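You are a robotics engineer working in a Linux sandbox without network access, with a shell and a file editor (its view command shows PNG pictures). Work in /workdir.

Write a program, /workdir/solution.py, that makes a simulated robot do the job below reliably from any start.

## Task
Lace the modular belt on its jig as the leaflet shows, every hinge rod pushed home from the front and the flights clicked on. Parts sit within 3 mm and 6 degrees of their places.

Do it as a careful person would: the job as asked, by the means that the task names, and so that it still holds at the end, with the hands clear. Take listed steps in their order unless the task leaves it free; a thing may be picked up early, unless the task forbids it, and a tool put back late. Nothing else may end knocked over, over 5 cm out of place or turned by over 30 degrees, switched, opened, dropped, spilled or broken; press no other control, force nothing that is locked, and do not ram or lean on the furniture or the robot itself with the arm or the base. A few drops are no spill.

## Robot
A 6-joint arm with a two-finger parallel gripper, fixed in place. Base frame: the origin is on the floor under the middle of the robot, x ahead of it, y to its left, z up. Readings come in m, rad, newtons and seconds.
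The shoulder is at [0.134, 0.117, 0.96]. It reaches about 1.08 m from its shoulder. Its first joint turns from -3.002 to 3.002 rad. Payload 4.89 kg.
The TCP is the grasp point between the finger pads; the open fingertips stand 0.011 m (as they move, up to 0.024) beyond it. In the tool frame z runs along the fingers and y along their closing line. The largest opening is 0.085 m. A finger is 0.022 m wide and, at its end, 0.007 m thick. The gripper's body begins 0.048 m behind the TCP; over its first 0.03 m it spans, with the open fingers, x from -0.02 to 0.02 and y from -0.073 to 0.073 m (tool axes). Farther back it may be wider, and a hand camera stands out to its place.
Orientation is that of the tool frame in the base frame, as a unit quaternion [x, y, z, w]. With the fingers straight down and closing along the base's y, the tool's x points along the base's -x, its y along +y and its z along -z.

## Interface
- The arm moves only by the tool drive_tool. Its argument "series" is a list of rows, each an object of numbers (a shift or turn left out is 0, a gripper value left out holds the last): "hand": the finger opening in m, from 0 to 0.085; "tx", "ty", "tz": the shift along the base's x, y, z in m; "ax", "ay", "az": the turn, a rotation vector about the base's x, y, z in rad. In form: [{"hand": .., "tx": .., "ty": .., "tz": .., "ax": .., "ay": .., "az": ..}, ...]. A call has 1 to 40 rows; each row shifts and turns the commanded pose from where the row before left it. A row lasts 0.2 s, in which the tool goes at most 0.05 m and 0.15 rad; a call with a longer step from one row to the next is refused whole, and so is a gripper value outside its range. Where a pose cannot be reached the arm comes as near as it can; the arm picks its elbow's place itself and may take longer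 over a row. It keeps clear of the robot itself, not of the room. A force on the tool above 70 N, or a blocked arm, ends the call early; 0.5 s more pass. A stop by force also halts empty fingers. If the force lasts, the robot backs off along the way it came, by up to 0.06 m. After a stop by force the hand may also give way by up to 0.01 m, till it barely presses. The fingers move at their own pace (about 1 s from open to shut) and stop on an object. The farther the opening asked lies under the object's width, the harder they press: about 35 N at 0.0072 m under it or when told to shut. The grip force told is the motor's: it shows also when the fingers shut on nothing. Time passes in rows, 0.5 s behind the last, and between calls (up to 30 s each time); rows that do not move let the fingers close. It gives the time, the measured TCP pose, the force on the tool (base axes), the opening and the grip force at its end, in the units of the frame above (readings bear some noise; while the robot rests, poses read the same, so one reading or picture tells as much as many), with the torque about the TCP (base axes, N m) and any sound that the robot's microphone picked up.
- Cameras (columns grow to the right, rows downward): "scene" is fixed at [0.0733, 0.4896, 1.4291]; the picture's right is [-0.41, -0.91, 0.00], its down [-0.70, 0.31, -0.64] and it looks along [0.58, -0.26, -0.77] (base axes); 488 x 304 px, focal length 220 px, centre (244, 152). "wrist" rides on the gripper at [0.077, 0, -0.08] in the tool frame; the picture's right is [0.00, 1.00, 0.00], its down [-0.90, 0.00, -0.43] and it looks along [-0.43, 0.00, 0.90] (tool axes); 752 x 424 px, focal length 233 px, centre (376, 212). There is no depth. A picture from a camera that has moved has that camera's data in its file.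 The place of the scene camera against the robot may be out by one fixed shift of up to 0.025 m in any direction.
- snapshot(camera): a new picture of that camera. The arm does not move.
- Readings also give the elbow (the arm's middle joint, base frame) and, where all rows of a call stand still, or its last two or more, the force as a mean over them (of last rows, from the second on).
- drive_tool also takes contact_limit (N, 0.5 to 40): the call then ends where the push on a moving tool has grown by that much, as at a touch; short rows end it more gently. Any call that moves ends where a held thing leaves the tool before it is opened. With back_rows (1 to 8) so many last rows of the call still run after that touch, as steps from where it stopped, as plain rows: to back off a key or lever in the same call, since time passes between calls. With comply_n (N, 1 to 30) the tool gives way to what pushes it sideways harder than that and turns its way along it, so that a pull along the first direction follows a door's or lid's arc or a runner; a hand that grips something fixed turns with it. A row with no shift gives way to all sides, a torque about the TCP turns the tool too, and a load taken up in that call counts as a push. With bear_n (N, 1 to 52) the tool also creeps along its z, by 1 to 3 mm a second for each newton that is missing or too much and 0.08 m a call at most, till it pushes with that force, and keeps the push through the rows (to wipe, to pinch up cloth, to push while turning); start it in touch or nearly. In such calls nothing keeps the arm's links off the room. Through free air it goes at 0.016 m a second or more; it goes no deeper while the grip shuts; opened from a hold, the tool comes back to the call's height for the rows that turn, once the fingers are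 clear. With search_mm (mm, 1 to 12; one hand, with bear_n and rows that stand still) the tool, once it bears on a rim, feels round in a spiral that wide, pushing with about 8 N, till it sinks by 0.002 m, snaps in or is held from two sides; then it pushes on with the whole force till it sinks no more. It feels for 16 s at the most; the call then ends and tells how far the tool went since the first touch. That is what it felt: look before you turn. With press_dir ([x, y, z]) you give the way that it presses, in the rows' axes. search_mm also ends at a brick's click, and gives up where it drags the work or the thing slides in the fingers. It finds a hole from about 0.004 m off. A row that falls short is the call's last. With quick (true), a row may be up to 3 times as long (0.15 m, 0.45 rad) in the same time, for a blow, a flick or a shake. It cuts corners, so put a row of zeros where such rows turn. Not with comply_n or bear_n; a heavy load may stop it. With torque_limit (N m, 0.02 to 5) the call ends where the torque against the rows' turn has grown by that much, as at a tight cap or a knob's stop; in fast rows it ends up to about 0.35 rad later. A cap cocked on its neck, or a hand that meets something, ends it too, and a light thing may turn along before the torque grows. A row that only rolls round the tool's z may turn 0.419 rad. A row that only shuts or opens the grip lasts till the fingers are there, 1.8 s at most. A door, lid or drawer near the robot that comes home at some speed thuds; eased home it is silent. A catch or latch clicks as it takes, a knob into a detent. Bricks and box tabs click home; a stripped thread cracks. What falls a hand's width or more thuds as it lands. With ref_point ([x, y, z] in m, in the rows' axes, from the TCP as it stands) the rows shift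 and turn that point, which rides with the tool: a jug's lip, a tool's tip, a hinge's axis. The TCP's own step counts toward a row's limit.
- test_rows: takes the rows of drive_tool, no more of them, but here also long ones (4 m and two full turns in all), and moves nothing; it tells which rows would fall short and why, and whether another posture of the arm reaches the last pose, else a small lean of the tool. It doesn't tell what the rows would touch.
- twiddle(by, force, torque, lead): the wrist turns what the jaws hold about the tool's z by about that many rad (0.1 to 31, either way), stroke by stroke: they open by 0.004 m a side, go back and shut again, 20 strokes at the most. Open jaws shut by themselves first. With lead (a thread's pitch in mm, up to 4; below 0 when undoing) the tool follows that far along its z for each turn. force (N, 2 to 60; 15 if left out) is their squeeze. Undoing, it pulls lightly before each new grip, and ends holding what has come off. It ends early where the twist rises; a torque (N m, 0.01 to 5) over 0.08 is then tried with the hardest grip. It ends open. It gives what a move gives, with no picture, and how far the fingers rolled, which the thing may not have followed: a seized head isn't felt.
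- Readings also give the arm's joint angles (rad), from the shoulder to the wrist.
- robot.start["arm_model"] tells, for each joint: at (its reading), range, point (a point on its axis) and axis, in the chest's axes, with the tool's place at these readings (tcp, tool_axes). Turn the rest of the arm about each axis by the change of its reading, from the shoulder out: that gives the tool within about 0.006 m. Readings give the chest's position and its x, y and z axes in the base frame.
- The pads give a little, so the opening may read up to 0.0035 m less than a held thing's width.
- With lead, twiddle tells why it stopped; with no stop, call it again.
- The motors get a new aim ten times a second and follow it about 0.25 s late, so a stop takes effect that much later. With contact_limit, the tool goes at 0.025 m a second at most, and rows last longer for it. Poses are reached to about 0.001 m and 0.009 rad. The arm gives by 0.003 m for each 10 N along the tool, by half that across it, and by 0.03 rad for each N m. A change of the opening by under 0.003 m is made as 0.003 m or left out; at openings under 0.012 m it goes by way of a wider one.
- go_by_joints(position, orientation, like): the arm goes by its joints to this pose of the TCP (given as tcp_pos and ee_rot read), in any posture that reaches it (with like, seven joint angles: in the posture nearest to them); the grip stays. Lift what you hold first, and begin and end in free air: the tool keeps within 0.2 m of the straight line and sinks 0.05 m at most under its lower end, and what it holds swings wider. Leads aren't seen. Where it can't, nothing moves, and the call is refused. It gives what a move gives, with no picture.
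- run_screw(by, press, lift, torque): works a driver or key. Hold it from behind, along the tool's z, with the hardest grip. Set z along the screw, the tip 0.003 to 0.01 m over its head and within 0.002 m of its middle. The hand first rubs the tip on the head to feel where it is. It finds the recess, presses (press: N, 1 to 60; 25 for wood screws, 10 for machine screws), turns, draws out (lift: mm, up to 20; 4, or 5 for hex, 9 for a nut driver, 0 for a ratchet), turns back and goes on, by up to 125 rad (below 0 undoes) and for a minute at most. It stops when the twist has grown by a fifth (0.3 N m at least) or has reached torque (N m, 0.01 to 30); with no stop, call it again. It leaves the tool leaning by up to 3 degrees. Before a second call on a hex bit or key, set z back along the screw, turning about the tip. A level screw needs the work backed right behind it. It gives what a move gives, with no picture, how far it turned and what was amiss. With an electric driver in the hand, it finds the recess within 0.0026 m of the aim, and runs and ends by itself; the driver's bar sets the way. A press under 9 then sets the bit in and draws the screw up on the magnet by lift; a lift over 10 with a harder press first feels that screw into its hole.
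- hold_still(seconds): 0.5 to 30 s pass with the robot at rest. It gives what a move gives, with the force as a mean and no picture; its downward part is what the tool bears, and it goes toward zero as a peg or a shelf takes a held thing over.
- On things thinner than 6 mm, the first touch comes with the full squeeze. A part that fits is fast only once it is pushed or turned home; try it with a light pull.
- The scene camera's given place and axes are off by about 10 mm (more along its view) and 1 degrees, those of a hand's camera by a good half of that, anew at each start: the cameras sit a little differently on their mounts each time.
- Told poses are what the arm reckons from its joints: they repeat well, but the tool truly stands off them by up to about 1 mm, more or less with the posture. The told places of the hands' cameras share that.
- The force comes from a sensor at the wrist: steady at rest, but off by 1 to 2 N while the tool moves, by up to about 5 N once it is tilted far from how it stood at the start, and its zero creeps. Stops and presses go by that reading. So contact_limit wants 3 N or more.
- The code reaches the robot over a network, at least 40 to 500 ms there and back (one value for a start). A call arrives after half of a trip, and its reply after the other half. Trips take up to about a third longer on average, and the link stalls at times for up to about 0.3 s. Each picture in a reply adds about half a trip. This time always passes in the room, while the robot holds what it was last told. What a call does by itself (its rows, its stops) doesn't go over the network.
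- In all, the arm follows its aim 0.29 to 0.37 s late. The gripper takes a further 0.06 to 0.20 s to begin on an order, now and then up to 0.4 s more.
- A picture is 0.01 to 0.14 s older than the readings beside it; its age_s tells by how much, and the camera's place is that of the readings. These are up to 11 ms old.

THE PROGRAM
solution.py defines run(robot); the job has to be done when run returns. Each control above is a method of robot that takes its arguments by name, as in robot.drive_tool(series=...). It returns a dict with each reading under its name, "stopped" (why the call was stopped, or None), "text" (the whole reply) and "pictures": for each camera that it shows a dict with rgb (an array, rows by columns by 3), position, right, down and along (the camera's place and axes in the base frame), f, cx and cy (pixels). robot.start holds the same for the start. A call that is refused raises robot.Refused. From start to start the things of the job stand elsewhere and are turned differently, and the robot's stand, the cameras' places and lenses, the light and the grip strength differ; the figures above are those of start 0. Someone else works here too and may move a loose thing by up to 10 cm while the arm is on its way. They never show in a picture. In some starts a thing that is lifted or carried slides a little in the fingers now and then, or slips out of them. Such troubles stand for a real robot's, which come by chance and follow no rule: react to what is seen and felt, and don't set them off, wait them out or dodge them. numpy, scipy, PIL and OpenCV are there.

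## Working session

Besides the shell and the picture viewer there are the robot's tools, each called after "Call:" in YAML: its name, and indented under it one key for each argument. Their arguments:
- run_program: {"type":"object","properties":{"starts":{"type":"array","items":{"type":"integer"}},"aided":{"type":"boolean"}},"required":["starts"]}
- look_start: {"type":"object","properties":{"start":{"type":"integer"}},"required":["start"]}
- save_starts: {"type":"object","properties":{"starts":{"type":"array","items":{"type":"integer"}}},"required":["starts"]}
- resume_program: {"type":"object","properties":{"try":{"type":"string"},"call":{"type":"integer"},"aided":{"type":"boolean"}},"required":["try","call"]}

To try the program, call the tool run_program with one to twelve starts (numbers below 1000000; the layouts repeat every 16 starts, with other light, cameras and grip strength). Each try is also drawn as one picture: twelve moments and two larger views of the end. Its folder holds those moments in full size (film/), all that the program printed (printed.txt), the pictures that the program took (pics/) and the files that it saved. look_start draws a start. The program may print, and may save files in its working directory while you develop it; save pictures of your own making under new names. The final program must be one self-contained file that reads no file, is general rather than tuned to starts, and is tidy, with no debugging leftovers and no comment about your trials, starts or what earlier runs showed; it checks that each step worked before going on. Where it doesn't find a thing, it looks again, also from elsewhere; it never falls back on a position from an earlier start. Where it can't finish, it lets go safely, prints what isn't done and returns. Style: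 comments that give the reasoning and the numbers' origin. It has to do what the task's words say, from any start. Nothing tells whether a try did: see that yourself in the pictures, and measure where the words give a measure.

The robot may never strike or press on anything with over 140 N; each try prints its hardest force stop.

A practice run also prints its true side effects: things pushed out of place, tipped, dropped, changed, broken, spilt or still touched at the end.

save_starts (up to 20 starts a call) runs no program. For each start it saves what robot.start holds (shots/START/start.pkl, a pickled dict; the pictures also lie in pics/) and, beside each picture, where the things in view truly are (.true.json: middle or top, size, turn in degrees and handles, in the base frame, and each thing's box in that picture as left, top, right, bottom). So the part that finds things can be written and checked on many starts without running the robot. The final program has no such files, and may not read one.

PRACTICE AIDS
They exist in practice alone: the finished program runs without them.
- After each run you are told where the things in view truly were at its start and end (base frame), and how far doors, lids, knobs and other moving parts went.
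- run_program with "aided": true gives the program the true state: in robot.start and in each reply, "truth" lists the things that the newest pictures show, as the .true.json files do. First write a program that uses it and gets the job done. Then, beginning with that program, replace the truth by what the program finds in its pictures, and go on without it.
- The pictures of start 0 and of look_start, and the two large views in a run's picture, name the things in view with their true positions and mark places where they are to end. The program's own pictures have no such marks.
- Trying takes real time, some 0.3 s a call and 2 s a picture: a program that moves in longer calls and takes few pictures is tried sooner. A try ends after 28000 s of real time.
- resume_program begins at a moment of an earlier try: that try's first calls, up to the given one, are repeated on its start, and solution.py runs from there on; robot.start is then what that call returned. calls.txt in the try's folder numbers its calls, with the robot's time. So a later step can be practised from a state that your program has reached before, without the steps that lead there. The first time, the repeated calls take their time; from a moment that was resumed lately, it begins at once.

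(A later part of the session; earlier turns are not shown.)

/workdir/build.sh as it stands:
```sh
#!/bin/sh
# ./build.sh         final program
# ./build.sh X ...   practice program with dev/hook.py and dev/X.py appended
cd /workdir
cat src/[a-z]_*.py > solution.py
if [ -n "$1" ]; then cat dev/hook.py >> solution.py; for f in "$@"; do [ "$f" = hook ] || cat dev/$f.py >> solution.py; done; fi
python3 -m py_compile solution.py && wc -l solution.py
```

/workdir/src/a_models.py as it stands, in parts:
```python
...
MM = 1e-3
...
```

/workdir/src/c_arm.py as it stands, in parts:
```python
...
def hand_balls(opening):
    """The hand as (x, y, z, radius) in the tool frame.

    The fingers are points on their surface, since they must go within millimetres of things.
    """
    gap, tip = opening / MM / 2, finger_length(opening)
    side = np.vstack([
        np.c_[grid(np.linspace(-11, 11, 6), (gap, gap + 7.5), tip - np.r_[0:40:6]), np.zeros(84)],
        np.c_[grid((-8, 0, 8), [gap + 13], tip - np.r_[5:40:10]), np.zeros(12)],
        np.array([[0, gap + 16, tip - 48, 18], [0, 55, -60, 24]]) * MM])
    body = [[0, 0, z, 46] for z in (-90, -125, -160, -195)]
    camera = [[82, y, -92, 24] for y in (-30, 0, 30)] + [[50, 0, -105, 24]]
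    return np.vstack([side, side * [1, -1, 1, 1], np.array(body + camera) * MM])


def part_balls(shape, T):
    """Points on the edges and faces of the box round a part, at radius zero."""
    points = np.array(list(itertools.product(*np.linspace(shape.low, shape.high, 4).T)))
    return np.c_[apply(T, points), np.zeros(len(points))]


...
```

```bash
cd /workdir && cat src/e_hands.py src/f_job.py
```

```text
# ----------------------------------------------------------------------- handling parts

HOVER = 43  # mm over a grasp: the part is in full view, and once lifted it clears the rest
SNUG = 1.4  # mm that the fingers keep from other things; sight and arm err by about 1 mm


class Grasp:
    """A way to take a part: the tool's pose, the opening on the way down, the width held."""

    def __init__(self, tool, opening, width, cost):
        self.tool, self.opening, self.width, self.cost = tool, opening * MM, width * MM, cost


def pinch(spot, heading, tilt, lift, width):
    """The tool's pose that centres over a spot what the pads have within 14 mm of it.

    The fingertips' lowest edge, when they are `width` mm apart, stays `lift` mm over the spot.
    """
    attitude = hand_down((0, 0, 0), heading, tilt)
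    pad = apply(attitude, grid(range(-11, 12), [0], finger_length(width * MM) - np.arange(30)))
    lowest = pad[:, 2].min()
    x, y, _ = pad[pad[:, 2] < lowest + (14 - lift) * MM].mean(0)
    return pose(spot + [-x, -y, lift * MM - lowest]) @ attitude


def grasps(part, level, direct):
    """Ways to take a part, the best first.

    The direct ones come from straight above and suit the belt. The others may lean, so as to
    reach farther or to stand a flight up, or take a module by its knuckles.
    """
    def under(point, height=level):
        return np.r_[apply(part.pose, np.array(point) * MM)[:2], height]

    across, found = bearing(part.pose[:, 1]), []
    if part.shape is ROD:
        # By the head, with the pads' front edge 1.5 mm short of its face, so that the head
        # meets the belt first. For the belt, the camera has to be on the head's side.
        spot = under((0, -12.5 if direct else -6, 0), max(part.pose[2, 3] - 9 * MM, level))
        for side, tilt in [(0, 0)] if direct else itertools.product((0, 180), (0, -25, 25)):
            tool = pinch(spot, across + side, tilt, 2, 11.2)
            found += [Grasp(tool, opening, 11.2, abs(tilt) - opening) for opening in (22, 17)]
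    else:
        sides = (-90, 90) if direct or part.shape is FLIGHT else (-90, 90, 0, 180)
        tilts = [0] if direct else (-70, -64, -50, -42, -34, -25, -15, 0, 15, 25, 34, 40)
        rises = [7] if part.upright else (7, 12, 16, 20)
        # The higher lift clears the jig's plate, which is 6 mm thick.
        for side, tilt, lift, rise in itertools.product(sides, tilts, (2.2, 8), rises):
            width = 56 if side % 180 else 54
            tool = pinch(under((0, 0, rise)), across + side, tilt, lift, width)
            cost = (abs(tilt) / 5 + 2 * lift + rise / 4 + 5 * (56 - width)
                    + abs(Posture(tool).roll) / 10)
            found += [Grasp(tool, opening, width, cost - opening / 4) for opening in (72, 63)]
    return sorted(found, key=lambda grasp: grasp.cost)


def fits(obstacles, tool, openings):
    """Whether the hand can come down from the hover to this pose, and open and shut there."""
    return Posture(tool).possible and all(
        obstacles.room(raised(tool, rise), hand_balls(opening)) > SNUG
        for rise in (0, HOVER, HOVER / 2) for opening in openings)


class Hands(Cell):
    """Taking parts up and putting them down."""

    def direct_grasp(self, part, obstacles):
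        """A grasp with which the part can go straight to the belt, or None."""
        return first_found(grasp for grasp in grasps(part, self.level, True) if part.upright
                           and fits(obstacles, grasp.tool, (grasp.opening, grasp.width)))

    def free_spots(self, part, near):
        """Places on the bench with room for a part and the open fingers, the nearest first."""
        others = self.obstacles(without=part, headroom=-100)
        bounds = cv2.convexHull(np.float32(self.ground)[:, :2].copy())
        spots = apply(self.jig, grid(range(-440, 441, 40), range(-140, 221, 40), [-BED_HEIGHT]))
        spots = [spot for spot in spots if cv2.pointPolygonTest(bounds, spot[:2].tolist(), False) > 0
                 and others.gap(np.r_[spot, 58 * MM][None]) > 0
                 and Posture(hand_down(spot + 0.15 * UP, bearing(spot))).possible]
        return sorted(spots, key=lambda spot: np.linalg.norm(spot - near))

    def landing(self, held, opening, rest, spots, obstacles):
        """Where a held part can be set down in this rest: (tool's pose, part's pose) or None."""
        balls = hand_balls(opening)
        lowest = min((apply(rest @ inv(held.pose), hand[:, :3])[:, 2] - hand[:, 3]).min()
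                     for hand in (balls, hand_balls(opening - 12 * MM))) / MM
        # Where the fingers would touch the bench first, the part may fall the last bit.
        fall = max(0, SNUG + 0.1 - lowest)
        if fall > 3.5:
            return None
        yaws = bearing(self.jig[:, 0]) + np.array([0, 30, -30, 60, -60, 90])
        for spot, yaw, back in itertools.product(spots, yaws, (0, 180)):
            end = Part(held.shape, pose(spot) @ turn(z=yaw + back) @ rest)
            tool = raised(end.pose @ inv(held.pose), fall)
            if fits(obstacles, tool, [opening]) and (not end.upright
                                                     or self.direct_grasp(end, obstacles)):
                return tool, end.pose
        return None

    def plan_grasp(self, part):
        """How to take a part, and whether it can then go straight to the belt.

        One that lies too far off, hemmed in or on its side is first set down somewhere better.
        """
        obstacles = self.obstacles(without=part)
        grasp = self.direct_grasp(part, obstacles)
        if grasp:
            return grasp, True
        spots = self.free_spots(part, part.middle)
        usable = [grasp for grasp in grasps(part, self.level, False)
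                  if fits(obstacles, grasp.tool, (grasp.opening, grasp.width))]
        for rest, grasp in itertools.product(RESTS[part.shape], usable):
            held = Part(part.shape, inv(grasp.tool) @ part.pose)
            if self.landing(held, grasp.opening, rest, spots, obstacles):
                return grasp, False
        raise Trouble(f"a {part.shape.name} lies where the fingers cannot get at it")

    def pick(self, part):
        """Takes a part up; True if it is held so that it can go straight to the belt."""
        grasp, direct = self.plan_grasp(part)
        for _ in range(2):
            hover = raised(grasp.tool, HOVER)
            self.travel(hover)
            self.arm.grip(grasp.opening)
            self.inspect(part)
            grasp, direct = self.plan_grasp(part)
            if within(hover, raised(grasp.tool, HOVER), 10, 10):
                break
        else:
            self.travel(raised(grasp.tool, HOVER))
        self.arm.grip(grasp.opening)
        self.arm.move(raised(grasp.tool, HOVER), 1.2)
        if self.arm.feel(grasp.tool, 5, 4) > 2.5:
            raise Trouble(f"the fingers met something on their way to a {part.shape.name}")
        self.arm.move(grasp.tool, 1.2)
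        self.arm.grip(0)
        if abs(self.arm.width - grasp.width) > 3 * MM:
            raise Trouble(f"the fingers did not close on the {part.shape.name} as they should")
        # The pads centre the part and square it up, but along them it stays where it lay.
        x, _, z = misfit(self.arm.pose, grasp.tool)[0]
        self.held = Part(part.shape, shift(x, 0, z) @ inv(grasp.tool) @ part.pose)
        self.loose.remove(part)
        self.arm.move(raised(grasp.tool, HOVER))
        return direct

    def check_held(self):
        """Looks whether the part still sits in the fingers as it was taken.

        One picture tells the part's pitch between the pads only to some 3 degrees, which is
        worse than the grasp does; so a free fit counts only where it is clearly the better.
        """
        view, tool, shape = self.look(), self.arm.pose, self.held.shape
        # The camera looks along the gap between the fingers, so they hide nothing of it.
        layers = [(view, shape, np.zeros_like(view.blocked))]
        guess, pads = tool @ self.held.pose, tool @ shift(z=15)
        steady = Fit(layers, guess, pads, (0.3, 0.2, 0.1, 0.1, 0.1, 0.3), (2, 2, 1.5))
        slid = max((Fit(layers, guess, pads, (6, 0.3, 6, 0.3, 12, 0.5), start=(x, 0, z, 0, pitch, 0))
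                    for x, z, pitch in ((0, 0, 0), (5, 0, 0), (-5, 0, 0), (0, 5, 0),
                                        (0, 2, 12), (0, 2, -12))), key=lambda fit: fit.count)
        self.fits = steady, slid
        if slid.count < 1.25 * steady.count + 10 and steady.support > 0.35:
            self.held.pose = inv(tool) @ steady.pose
            return
        if slid.support > 0.35:
            self.held.pose = inv(tool) @ slid.pose
        raise Trouble(f"a {shape.name} has slid in the fingers")

    def let_go(self, opening):
        self.arm.grip(opening)
        self.held = None
        self.arm.move(raised(self.arm.pose, HOVER))

    def put_down(self):
        """Sets the held part down on a free spot, upright if the arm can manage that."""
        held, opening, obstacles = self.held, self.arm.width + 12 * MM, self.obstacles()
        spots = self.free_spots(None, self.arm.pose[:3, 3])
        landing = first_found(self.landing(held, opening, rest, spots, obstacles)
                              for rest in RESTS[held.shape])
        if landing is None:
            raise Trouble(f"there is no room to put a {held.shape.name} down")
        tool, end = landing
        self.travel(raised(tool, HOVER + 3))
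        if self.arm.feel(raised(tool, -1), 4, 2) > 15:
            raise Trouble("something lies on the spot that was free")
        self.let_go(opening)
        self.loose.append(Part(held.shape, end))


# ------------------------------------------------------------------------------- the job

class Job(Hands):
    """The leaflet's steps. Each leaves the hand empty and clear, or raises Trouble."""

    def approach(self, place, lead):
        """Brings the held part to `lead` (a shift) from its place; gives the tool's goal."""
        self.travel(lead @ place @ inv(self.held.pose))
        self.check_held()
        return place @ inv(self.held.pose)

    def lay_module(self, index):
        goal = self.approach(self.place(index), shift(z=32))
        # From 14 mm up, its knuckles run between those of the last module.
        self.arm.move(raised(goal, 17), 0.5)
        if self.arm.feel(raised(goal, -4), 6, 1) - 4 > 1.8:
            self.arm.search(-UP, 10)
        if self.arm.pose[2, 3] - goal[2, 3] > 2.5 * MM:
            self.arm.move(raised(goal, 32))
            raise Trouble("a module does not go down over its tooth")
        self.let_go(68 * MM)

    def push_rod(self, index):
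        inward = self.jig[:3, 1]
        # The rod is 56 mm long, so its point starts 4 mm before the belt.
        back = pose(-60 * MM * inward)
        goal = self.approach(self.place(index), raised(back, 28))
        if self.arm.feel(back @ goal, 5, 4) > 2.5:
            raise Trouble("something lies before the belt")
        self.arm.move(back @ goal, 0.5)
        short = self.arm.feel(pose(8 * MM * inward) @ goal, 35, 2) - 8
        if short > 3:
            self.arm.move(back @ goal)
            raise Trouble("a rod does not go through its hinge")
        self.let_go(22 * MM)

    def click_flight(self, index):
        # A flight is the same either way round.
        place = min((self.place(index), self.place(index) @ turn(z=180)),
                    key=lambda T: abs(Posture(T @ inv(self.held.pose)).roll))
        goal = self.approach(place, shift(z=25))
        self.arm.move(raised(goal, 8), 0.5)
        snaps = self.arm.snaps
        self.arm.feel(raised(goal, -14), 35, 1)
        if self.arm.snaps == snaps:
            self.arm.move(raised(goal, 25))
            raise Trouble("a flight does not click on")
        self.let_go(68 * MM)

    def fit_part(self, index):
        shape = BELT[index][0]
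        while True:
            parts = [part for part in self.loose if part.shape is shape]
            if not parts:
                raise Trouble(f"no {shape.name} is to be seen")
            part = min(parts, key=lambda part: (not self.direct_grasp(part, self.obstacles(part)),
                                                np.linalg.norm(part.middle - self.place(index)[:3, 3])))
            if self.pick(part):
                break
            self.put_down()
        {ROD: self.push_rod, FLIGHT: self.click_flight}.get(shape, self.lay_module)(index)
        self.belt.add(index)
        self.look()

    def recover(self):
        if self.held and self.arm.width > 5 * MM:
            self.arm.move(raised(self.arm.pose, 20))
            self.put_down()
        else:
            self.held = None
            self.look()
            self.arm.grip(min(self.arm.width + 10 * MM, WIDE))
            self.arm.move(raised(self.arm.pose, HOVER))
        self.take_stock()


def run(robot):
    job = Job(robot)
    job.survey()
    job.take_stock()
    troubles = 0
    for index in range(len(BELT)):
        while index not in job.belt:
            try:
                job.fit_part(index)
            except Trouble as trouble:
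                troubles += 1
                if troubles > 5:
                    raise
                job.recover()
    job.arm.grip(WIDE)
    for view in job.views([job.station(0, -40, 110), job.station(0, -150, 200)]):
        pass
```

```bash
cd /workdir && cat dev/hook.py dev/off.py dev/t2.py
```

```text
# ======================================================= practice only: logging and state
import pickle, time, traceback, json as _json
np.set_printoptions(suppress=True, linewidth=200, precision=2)
NAMES = {'plain belt module': PLAIN, 'studded belt module': STUDDED, 'hinge rod': ROD, 'belt flight': FLIGHT}
SHAPES = {s.name: s for s in RESTS}
LOG = dict(calls=0, pics=0, truth=None, job=None, depth=0)

def say(*a):
    print(f"[{LOG['calls']}]" + '  ' * LOG['depth'], *a, flush=True)

def jrel(T):
    job = LOG['job']
    if job is None or job.jig is None:
        return f"{T[:3, 3] * 1e3}"
    L = inv(job.jig) @ T
    return f"{(L[:3, 3] * 1e3).round(1)}"

class Spy:
    def __init__(self, robot):
        self.r, self.start = robot, robot.start
    def snapshot(self, camera):
        r = self.r.snapshot(camera=camera); LOG['calls'] += 1; LOG['pics'] += 1
        if 'truth' in r: LOG['truth'] = r['truth']
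        job = LOG['job']
        if job is not None:
            pickle.dump(dict(state=state_of(job), tool=job.arm.pose, width=job.arm.width, truth=r.get('truth'),
                             pic={k: v for k, v in r['pictures'][camera].items() if k != 'rgb'}, n=LOG['pics']), open(f"s{LOG['calls']:03d}.pkl", 'wb'))
        say('snap')
        return r
    def drive_tool(self, series, **kw):
        r = self.r.drive_tool(series=series, **kw); LOG['calls'] += 1
        extra = [l for l in r['text'].split('\n') if l.split(':')[0] not in ('t', 'tcp_pos', 'ee_rot', 'force', 'ft_torque', 'grip_width', 'grasp_force', 'joint angles', 'elbow', 'chest position', 'chest axes', 'truth', 'mean force', "joints allow a turn about the tool's z of")]
        T = pose(r['tcp_pos']); job = LOG['job']
        F = np.array(r['force']) if job is None or job.jig is None else np.array(r['force']) @ job.jig[:3, :3]
        say(f"drive{len(series)} {kw or ''} t={r['t']} p={jrel(T)} F={F.round(1)} w={r['grip_width'] * 1e3:.1f}/{r['grasp_force']}", ' | '.join(extra).replace(': the force on the tool changed by as much as was asked; the commanded pose now lies on the row\'s line, as far along as the tool got', '')[:400], {k: v for k, v in r.items() if k not in self.start and k not in ('truth', 'mean force', "joints allow a turn about the tool's z of")} or '')
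        return r
    def __getattr__(self, k):
        return getattr(self.r, k)

def state_of(job):
    d = {k: v for k, v in job.__dict__.items() if k not in ('robot', 'arm', 'loose', 'held', 'fits')}
    d['loose'] = [(p.shape.name, p.pose, p.quality) for p in job.loose]
    d['held'] = job.held and (job.held.shape.name, job.held.pose, job.held.quality)
    return d

def restore(job, d):
    job.__dict__.update(d)
    job.loose = [Part(SHAPES[n], T, q) for n, T, q in d['loose']]
    job.held = d['held'] and Part(SHAPES[d['held'][0]], *d['held'][1:])

def versus(part):
    th = LOG['truth']
    if th is None: return ''
    th = th['things'] if isinstance(th, dict) else th
    o = min([t for t in th if NAMES.get(t['name']) is part.shape], key=lambda t: np.linalg.norm(t['centre'] - part.middle), default=None)
    return '' if o is None else f"err {(part.middle - o['centre']) * 1e3} yaw {(bearing(part.pose[:, 1]) - 90 - o['yaw'] + 180) % 360 - 180:.1f} tilt {o.get('tilt')}"

def tell(part):
    return f"{part.shape.name} q={part.quality:.2f} at {jrel(pose(part.middle))} yaw {bearing(part.pose[:, 1]) - 90:.1f} tilt {np.arccos(np.clip(part.pose[2, 2], -1, 1)) / DEG:.0f}"

def trace(cls, name, after=None):
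    if not hasattr(cls, name): return
    f = getattr(cls, name)
    def g(self, *a, **k):
        say('>', name, *[tell(x) if isinstance(x, Part) else x for x in a if isinstance(x, (int, float, str, Part))]); LOG['depth'] += 1
        before = self.held.pose.copy() if getattr(self, 'held', None) else None
        t0 = time.process_time()
        try:
            out = f(self, *a, **k)
            if after: after(self, out, before, *a)
            return out
        except Trouble as e:
            say('!! Trouble in', name, ':', e); raise
        finally:
            LOG['depth'] -= 1
    setattr(cls, name, g)

def _held(s, o, before, *a):
    if s.held:
        d = s.held.pose @ inv(before); c = apply(before, s.held.shape.middle)
        P = Part(s.held.shape, s.arm.pose @ s.held.pose)
        say(f"held q={s.held.quality:.2f} moved {(apply(d, c) - c) * 1e3} rot {rotvec(d) / DEG}", versus(P))
trace(Job, 'calibrate', lambda s, o, b: say('jig', s.jig[:3, 3] * 1e3, bearing(s.jig[:, 0]), 'mount', s.mount[:3, 3] * 1e3, rotvec(s.mount) / DEG))
trace(Job, 'locate_leaflet', lambda s, o, b, *a: say('leaflet', jrel(s.leaflet), bearing(s.leaflet[:, 0])))
trace(Job, 'take_stock', lambda s, o, b, *a: [say(tell(p)) for p in s.loose])
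trace(Job, 'inspect', lambda s, o, b, p, *a: say(tell(p), versus(p)))
_ch = Job.check_held
def _check_held(self):
    try:
        _ch(self)
    finally:
        a, b = self.fits
        say(f"held: steady {a.count}/{a.support:.2f} {a.moved} slid {b.count}/{b.support:.2f} {b.moved}", versus(Part(self.held.shape, self.arm.pose @ self.held.pose)))
Job.check_held = _check_held
for _n in ('survey', 'pick', 'lay_module', 'push_rod', 'click_flight', 'fit_part', 'let_go', 'restage', 'put_down', 'check', 'check_belt', 'recover', 'finish'):
    trace(Job, _n)
_init = Job.__init__
def _new_init(self, robot):
    _init(self, robot); LOG['job'] = self
Job.__init__ = _new_init
_run = run
def run(robot):
    t0 = time.process_time()
    try:
        _run(Spy(robot))
    except Exception:
        print(traceback.format_exc())
    print('cpu', time.process_time() - t0, 'calls', LOG['calls'], 'pics', LOG['pics'])
# offline access to a run's pictures with the program's state
import sys,glob,os,pickle; sys.path.insert(0,'/workdir/dev')
from util import pk,json,Image,cam
exec(''.join(open(f).read() for f in sorted(glob.glob('/workdir/src/[a-z]_*.py'))))
np.set_printoptions(suppress=True,linewidth=200,precision=2)
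SHAPES={s.name:s for s in RESTS}
NAMES = {'plain belt module': PLAIN, 'studded belt module': STUDDED, 'hinge rod': ROD, 'belt flight': FLIGHT}
class FakeArm:
    pass
def rundir(r): return r if isinstance(r,str) else glob.glob(f'/workdir/runs/{r:03d}_*')[0]
def load(r,call,slack=3):
    r=rundir(r); d=pk(f'{r}/s{call:03d}.pkl')
    fs=sorted(f for f in glob.glob(f'{r}/pics/*_wrist.png'))
    best=min(fs,key=lambda f:(round(float(np.linalg.norm(np.array(json.load(open(f[:-4]+'.json'))['position'])-d['pic']['position'])),4),abs(int(os.path.basename(f).split('_')[0])-d['n'])))
    pic=dict(d['pic']); pic['rgb']=np.array(Image.open(best).convert('RGB'))
    job=Job.__new__(Job); job.__dict__.update(d['state'])
    job.loose=[Part(SHAPES[n],T,q) for n,T,q in d['state']['loose']]
    h=d['state']['held']; job.held=h and Part(SHAPES[h[0]],*h[1:])
    job.arm=FakeArm(); job.arm.pose=d['tool']; job.arm.width=d['width']
    v=View(pic,job.mount); v.blocked=grow(v.cover([apply(d['tool'],p) for p in hand_pieces(d['width'])]),slack)
    v.raw=pic['rgb']; v.truth=d['truth']; v.file=best
    job.look=lambda *a:v
    return job,v
def draw(v,items=(),box=None,k=3,mask=None,edges=True):
    box=box or (0,0,752,424)
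    im=v.raw.copy()
    if mask is not None: im[mask>0]=(im[mask>0]*0.7+[60,0,60]).astype(np.uint8)
    im=cv2.resize(im[box[1]:box[3],box[0]:box[2]],None,fx=k,fy=k,interpolation=cv2.INTER_CUBIC)
    for shape,T in items:
        pts,px,n=outline(v,inv(v.camera)@T,shape,v.blocked if mask is None else mask)
        if not len(px): continue
        off,good=find_edges(v,shape.colour,px,n,2)
        for p,o,g,nn in zip(px,off,good,n):
            q=((p+0.5-box[:2])*k-0.5).round().astype(int); cv2.circle(im,tuple(int(a) for a in q),1,(0,255,0) if g and abs(o)<0.8 else (255,255,0) if g else (255,0,0),-1)
    return im[::-1,::-1].copy()
def save(ims,cols,out='/tmp/a.png',labels=None):
    ims=list(ims)
    if labels:
        for im,l in zip(ims,labels): cv2.putText(im,str(l),(4,16),0,0.55,(0,0,0),3); cv2.putText(im,str(l),(4,16),0,0.55,(255,255,255),1)
    while len(ims)%cols: ims.append(np.zeros_like(ims[0]))
    Image.fromarray(np.vstack([np.hstack(ims[i:i+cols]) for i in range(0,len(ims),cols)])).save(out)
# offline: can every part of every layout be planned for?
exec(open('/workdir/dev/off.py').read())
import time
JIGS={0:(0.510,0.438),1:(.363,.506),2:(.511,.569),4:(.468,.397),5:(.51,.514),6:(.429,.512),7:(.469,.619),8:(.431,.587),9:(.29,.502),10:(.44,.577),12:(.435,.51),13:(.473,.467),14:(.436,.44),15:(.507,.444)}
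for s,j in JIGS.items():
    job=Job.__new__(Job); job.jig=pose([*j,0.764])@turn(z=-45); job.leaflet=job.jig@shift(20,255,-24)@SHEET_LEAN
    job.belt=set(); job.cradles=[]; job.loose=[]; job.held=None
    th=[]
    for c in ('scene','wrist'):
        for t in json.load(open(f'/workdir/shots/{s}/pics/000_{c}.true.json'))['things']:
            if t['name'] in NAMES and not any(o['name']==t['name'] and o['centre']==t['centre'] for o in th): th.append(t)
    for t in th:
        sh=NAMES[t['name']]; rest=CRADLED_ROD if sh is ROD else RESTS[sh][t['tilt']>20]
        job.loose.append(Part(sh,pose([*t['centre'][:2],0.74])@turn(z=t['yaw'])@rest))
    job.cradles=[p.pose for p in job.loose if p.shape is ROD]
    job.ground=[*apply(job.jig,PLATE.corners),*apply(job.leaflet,grid((-212,212),[0],[0]))]+[p.middle for p in job.loose]
    out=[]; t0=time.time()
    for i,(sh,_) in enumerate(BELT):
        for k in range(4):
            parts=[p for p in job.loose if p.shape is sh]
            if not parts: break
            part=min(parts,key=lambda part:(not job.direct_grasp(part,job.obstacles(part)),np.linalg.norm(part.middle-job.place(i)[:3,3])))
            try: g,d=job.plan_grasp(part)
            except Trouble as e: out.append(f'{i}:FAIL r={np.hypot(*(part.middle-SHOULDER)[:2]):.3f}'); job.loose.remove(part); break
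            job.loose.remove(part); held=Part(sh,inv(g.tool)@part.pose)
            tilt=np.arcsin(g.tool[2,0])/DEG
            if d:
                if g.opening<0.07 and sh is not ROD or g.tool[2,3]>0.766 and sh is not ROD: out.append(f'{i}:o{g.opening*1e3:.0f}z{(g.tool[2,3]-.74)*1e3:.0f}')
                break
            spots=job.free_spots(None,g.tool[:3,3])
            tool,end=first_found(job.landing(held,g.width+0.012,r,spots,job.obstacles()) for r in RESTS[sh])
            out.append(f'{i}:[r{np.hypot(*(part.middle-SHOULDER)[:2]):.2f} t{-tilt:.0f} w{g.width*1e3:.0f} ->t{-np.arcsin(tool[2,0])/DEG:.0f} up{end[2,2]:.0f} {(apply(inv(job.jig),end[:3,3])[:2]*1e3).round()}]')
            job.loose.append(Part(sh,end))
        job.belt.add(i)
    print(s,f'{time.time()-t0:.1f}s',' '.join(out),flush=True)
```

```bash
cd /workdir && python3 - <<'E'
p='src/c_arm.py'; s=open(p).read()
old=s[s.index("    body = [[0, 0, z, 46]"):s.index("def part_balls")]
new='''    body = [[0, 0, z, 42] for z in (-90, -115, -140, -165, -190)]
    # The camera and its bracket stand out on one side, the gripper's plug on the other.
    fittings = [[81, 0, -92, 24], [50, 0, -105, 24], [-38, 0, -92, 21], [-38, 0, -114, 21]]
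    return np.vstack([side, side * [1, -1, 1, 1], np.array(body + fittings) * MM])


'''
s=s.replace(old,new); open(p,'w').write(s)
E
python3 dev/t2.py
```

```text
0 4.6s 2:o72z28 6:[r0.92 t15 w56 ->t15 up1 [-320.  180.]] 15:[r0.78 t0 w56 ->t0 up-0 [142. 140.]] 15:[r0.79 t40 w56 ->t-64 up1 [160. 140.]]
1 0.3s 
2 0.6s 4:FAIL r=1.025 6:[r1.01 t25 w56 ->t25 up1 [-360.   60.]]
4 1.2s 5:[r0.52 t0 w54 ->t0 up1 [-240.  -60.]] 6:FAIL r=0.939
5 1.0s 15:[r0.92 t15 w56 ->t15 up1 [320. 140.]]
6 4.1s 15:[r0.81 t0 w56 ->t0 up-0 [182. 180.]] 15:[r0.81 t40 w56 ->t-64 up1 [200. 180.]]
7 6.3s 5:[r0.77 t0 w54 ->t0 up1 [-240.  -60.]] 6:[r0.94 t15 w56 ->t15 up1 [-400.  -20.]] 15:[r0.79 t0 w56 ->t0 up-0 [142. 100.]] 15:[r0.83 t40 w56 ->t-64 up1 [160. 100.]]
8 1.3s 5:[r1.01 t25 w54 ->t25 up1 [-160.  140.]] 6:[r0.94 t15 w56 ->t15 up1 [-280.  100.]]
9 3.2s 1:o72z28 15:[r0.69 t40 w56 ->t-64 up1 [280. 180.]]
10 1.9s 5:[r0.95 t15 w56 ->t15 up1 [-320.  100.]] 6:[r0.92 t15 w56 ->t15 up1 [-440.  -20.]] 15:[r0.76 t-15 w56 ->t-15 up1 [120. 100.]]
12 0.9s 5:[r0.93 t15 w56 ->t15 up1 [-240.  180.]]
13 0.7s 0:o72z28 6:[r0.95 t15 w54 ->t15 up1 [-360.  180.]]
14 0.5s 
15 5.4s 15:[r0.71 t-15 w56 ->t-15 up-0 [ 58. 100.]] 15:[r0.73 t0 w56 ->t0 up-0 [ 22. 100.]] 15:[r0.73 t40 w56 ->t-64 up1 [ 40. 100.]]
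```

```bash
cd /workdir && ./build.sh hook
```

```text
1424 solution.py
```

Call:
run_program:
  starts: [0,2]
  aided: true

```text
start 0: the program ran to its end; ended at 731 s after 326 calls; force stops 0; side effects: none; picture: runs/011_start0/film.png
truly, at the start (base frame, m): plain belt module middle [0.371, 0.47, 0.747], turned 27.0 degrees; studded belt module middle [0.486, 0.637, 0.75], turned -89.0 degrees; plain belt module middle [0.339, 0.652, 0.747], turned -61.0 degrees; studded belt module middle [0.263, 0.589, 0.75], turned -43.0 degrees; plain belt module middle [0.425, 0.845, 0.747], turned -68.0 degrees; studded belt module middle [0.415, 0.377, 0.75], turned -97.0 degrees; plain belt module middle [0.604, 0.446, 0.747], turned 97.0 degrees; hinge rod middle [0.571, 0.229, 0.759], turned -56.0 degrees; hinge rod middle [0.59, 0.2, 0.759], turned -56.0 degrees; hinge rod middle [0.609, 0.172, 0.759], turned -56.0 degrees; hinge rod middle [0.628, 0.144, 0.759], turned -56.0 degrees; hinge rod middle [0.647, 0.116, 0.759], turned -56.0 degrees; hinge rod middle [0.666, 0.088, 0.759], turned -56.0 degrees; belt flight middle [0.715, 0.428, 0.747], turned -152.0 degrees; belt flight middle [0.754, 0.282, 0.758], turned -70.0 degrees; belt flight middle [0.784, 0.144, 0.758], turned -61.0 degrees
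truly, at the end (base frame, m): plain belt module middle [0.424, 0.523, 0.771], turned -44.0 degrees; studded belt module middle [0.509, 0.439, 0.774], turned -44.0 degrees; plain belt module middle [0.537, 0.41, 0.771], turned -45.0 degrees; studded belt module middle [0.566, 0.382, 0.774], turned -45.0 degrees; plain belt module middle [0.594, 0.354, 0.771], turned -45.0 degrees; studded belt module middle [0.453, 0.495, 0.774], turned -45.0 degrees; plain belt module middle [0.481, 0.467, 0.771], turned -46.0 degrees; hinge rod middle [0.434, 0.504, 0.77], turned -44.0 degrees; hinge rod middle [0.462, 0.476, 0.77], turned -45.0 degrees; hinge rod middle [0.49, 0.448, 0.77], turned -45.0 degrees; hinge rod middle [0.519, 0.42, 0.77], turned -43.0 degrees; hinge rod middle [0.547, 0.391, 0.77], turned -44.0 degrees; hinge rod middle [0.575, 0.363, 0.77], turned -45.0 degrees; belt flight middle [0.566, 0.382, 0.797], turned -45.0 degrees; belt flight middle [0.453, 0.495, 0.797], turned -45.0 degrees; belt flight middle [0.509, 0.439, 0.797], turned -44.0 degrees
3  t=668.4 p=[164.  140.7   0.7] F=[1.  0.6 0.1] w=55.9/34.4  
[300]     drive5  t=670.3 p=[162.8 140.4  42.9] F=[ 0.9  0.6 -0.8] w=55.9/34.2  
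[300]   > put_down
[301]     drive34  t=678.0 p=[178.  138.2  42.6] F=[ 1.3  0.9 -0.7] w=55.9/34.5  
[302]     drive24 {'contact_limit': 4} t=683.7 p=[176.4 140.6  -5.6] F=[ 1.3  0.9 -0.4] w=55.9/34.1  
[302]     > let_go 0.0679
[303]       drive3  t=685.6 p=[176.6 140.   -5.5] F=[ 1.2  1.1 -0.3] w=68.4/0.1  
[304]       drive5  t=687.5 p=[176.5 140.   38.1] F=[ 1.6  0.9 -1.1] w=68.4/0.1  
[304]   > pick flight q=1.00 at [160.  140.   -5.5] yaw -225.0 tilt 0
[305]     drive17  t=691.8 p=[160.  140.1  40. ] F=[0.1 0.9 0.5] w=68.4/0.0  
[306]     drive3  t=693.3 p=[160.  140.1  40.1] F=[0.1 0.9 0.3] w=72.5/0.0  
[306]     > inspect flight q=1.00 at [160.  140.   -5.5] yaw -225.0 tilt 0
[307]       snap
[307]       flight q=0.90 at [157.6 140.9  -5.3] yaw -225.0 tilt 1 err [ 1.17 -0.91  2.63] yaw 180.0 tilt 0
[308]     drive3  t=695.2 p=[157.5 140.6  41.4] F=[0.2 0.8 0.2] w=72.5/0.0  
[309]     drive11 {'contact_limit': 5} t=698.3 p=[158.  140.7  -1.2] F=[0.3 1.  0.4] w=72.5/0.1  
[310]     drive3  t=700.4 p=[158.  140.7  -1.1] F=[0.4 1.  0.5] w=55.9/34.3  
[311]     drive5  t=702.3 p=[157.4 141.   40.9] F=[ 0.3  1.  -0.7] w=55.9/34.6  
[311]   > click_flight 15
[312]     drive10  t=705.2 p=[80.4 -0.3 61.9] F=[ 0.1  1.3 -0.6] w=55.9/34.7  
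[313]     snap
[313]     held: steady 224/0.89 [-0.86  0.33 -0.12  0.07 -0.03  0.04] slid 226/0.90 [-0.64  0.31 -0.43  0.2  -0.24  0.15] err [ 1.3  -0.34  1.65] yaw -179.8 tilt 1
[314]     drive3  t=707.1 p=[80.  -0.4 44.3] F=[ 0.3  0.7 -0.1] w=55.9/34.2  
[315]     drive3  t=708.6 p=[79.5  0.4 45.2] F=[ 0.3  0.8 -0.1] w=55.9/33.9  
[316]     drive3  t=710.1 p=[79.7  0.3 45.2] F=[ 0.4  0.9 -0.3] w=55.9/34.6  
[317]     drive23 {'contact_limit': 35} t=715.6 p=[80.   0.2 34.6] F=[-1.3 -6.3 30.3] w=55.9/34.8 heard: snap {'heard': 'snap'}
[318]     drive3  t=717.1 p=[80.1  0.3 34.6] F=[ 0.9 -0.   3.1] w=55.9/34.4  
[318]     > let_go 0.068
[319]       drive3  t=718.8 p=[80.   0.2 33.6] F=[0.4 0.7 0.1] w=68.4/0.2  
[320]       drive5  t=720.6 p=[79.8 -0.  76.4] F=[ 0.4  1.  -0.1] w=68.4/0.0  
[321]   snap
[322] drive3  t=722.8 p=[79.8  0.  76.3] F=[ 0.4  0.9 -0.3] w=85.2/0.1  
[323] drive18  t=727.3 p=[ -0.4 -39.5 110.2] F=[ 0.6  1.2 -0.2] w=85.2/0.0  
[324] snap
[325] drive11  t=730.7 p=[   0.2 -149.5  199.7] F=[ 0.3  0.8 -0.5] w=85.2/0.1  
[326] snap
cpu 24.943398972 calls 326 pics 70

start 2: the program ran to its end; ended at 4 s after 1 calls; force stops 0; side effects: none; picture: runs/011_start2/film.png
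truly, at the start (base frame, m): plain belt module middle [0.29, 0.85, 0.747], turned 114.0 degrees; studded belt module middle [0.395, 0.532, 0.75], turned -151.0 degrees; plain belt module middle [0.311, 0.596, 0.747], turned -86.0 degrees; studded belt module middle [0.513, 0.697, 0.75], turned 179.0 degrees; plain belt module middle [0.527, 0.912, 0.747], turned -4.0 degrees; studded belt module middle [0.628, 0.617, 0.75], turned 114.0 degrees; plain belt module middle [0.344, 0.97, 0.747], turned -87.0 degrees; hinge rod middle [0.641, 0.374, 0.759], turned -71.0 degrees; hinge rod middle [0.674, 0.278, 0.759], turned -71.0 degrees; belt flight middle [0.781, 0.549, 0.758], turned -15.0 degrees; belt flight middle [0.698, 0.516, 0.758], turned -57.0 degrees; belt flight middle [0.815, 0.47, 0.758], turned -67.0 degrees
truly, at the end (base frame, m): plain belt module middle [0.29, 0.85, 0.747], turned 114.0 degrees; studded belt module middle [0.395, 0.532, 0.75], turned -151.0 degrees; plain belt module middle [0.311, 0.596, 0.747], turned -86.0 degrees; studded belt module middle [0.513, 0.697, 0.75], turned 179.0 degrees; plain belt module middle [0.527, 0.912, 0.747], turned -4.0 degrees; studded belt module middle [0.628, 0.617, 0.75], turned 114.0 degrees; plain belt module middle [0.344, 0.97, 0.747], turned -87.0 degrees; hinge rod middle [0.63, 0.406, 0.759], turned -71.0 degrees; hinge rod middle [0.641, 0.374, 0.759], turned -71.0 degrees; hinge rod middle [0.652, 0.342, 0.759], turned -71.0 degrees; hinge rod middle [0.663, 0.31, 0.759], turned -71.0 degrees; hinge rod middle [0.674, 0.278, 0.759], turned -71.0 degrees; hinge rod middle [0.685, 0.246, 0.759], turned -71.0 degrees; belt flight middle [0.781, 0.549, 0.758], turned -15.0 degrees; belt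 flight middle [0.698, 0.516, 0.758], turned -57.0 degrees; belt flight middle [0.815, 0.47, 0.758], turned -67.0 degrees
[0] > survey
[1]   drive21  t=3.9 p=[ 149.8  447.5 1060.4] F=[ 0.  -0.6  0.3] w=85.3/0.0 out of reach, approached as far as the arm can: row 16 (row 16: the arm would meet the robot's body; short by 0.015 m and 0.07 rad) {'out of reach, approached as far as the arm can': "row 16 (row 16: the arm would meet the robot's body; short by 0.015 m and 0.07 rad)"}
[1]   !! Trouble in survey : the arm was held up on its way
Traceback (most recent call last):
  File "solution.py", line 1421, in run
    _run(Spy(robot))
    ~~~~^^^^^^^^^^^^
  File "solution.py", line 1300, in run
    job.survey()
    ~~~~~~~~~~^^
  File "solution.py", line 1385, in g
    out = f(self, *a, **k)
  File "solution.py", line 908, in survey
    self.jig = first_found(find_jig(view) for view in self.views(self.overviews(), 14))
               ~~~~~~~~~~~^^^^^^^^^^^^^^^^^^^^^^^^^^^^^^^^^^^^^^^^^^^^^^^^^^^^^^^^^^^^^
  File "solution.py", line 1031, in first_found
    return next((result for result in results if result is not None), None)
  File "solution.py", line 1031, in <genexpr>
    return next((result for result in results if result is not None), None)
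                                      ^^^^^^^
  File "solution.py", line 908, in <genexpr>
    self.jig = first_found(find_jig(view) for view in self.views(self.overviews(), 14))
                                                      ~~~~~~~~~~^^^^^^^^^^^^^^^^^^^^^^
  File "solution.py", line 897, in views
    self.arm.follow(legs)
    ~~~~~~~~~~~~~~~^^^^^^
  File "solution.py", line 783, in follow
    raise Trouble("the arm was held up on its way")
<run_path>.Trouble: the arm was held up on its way

cpu 0.015934035999999985 calls 1 pics 0
```

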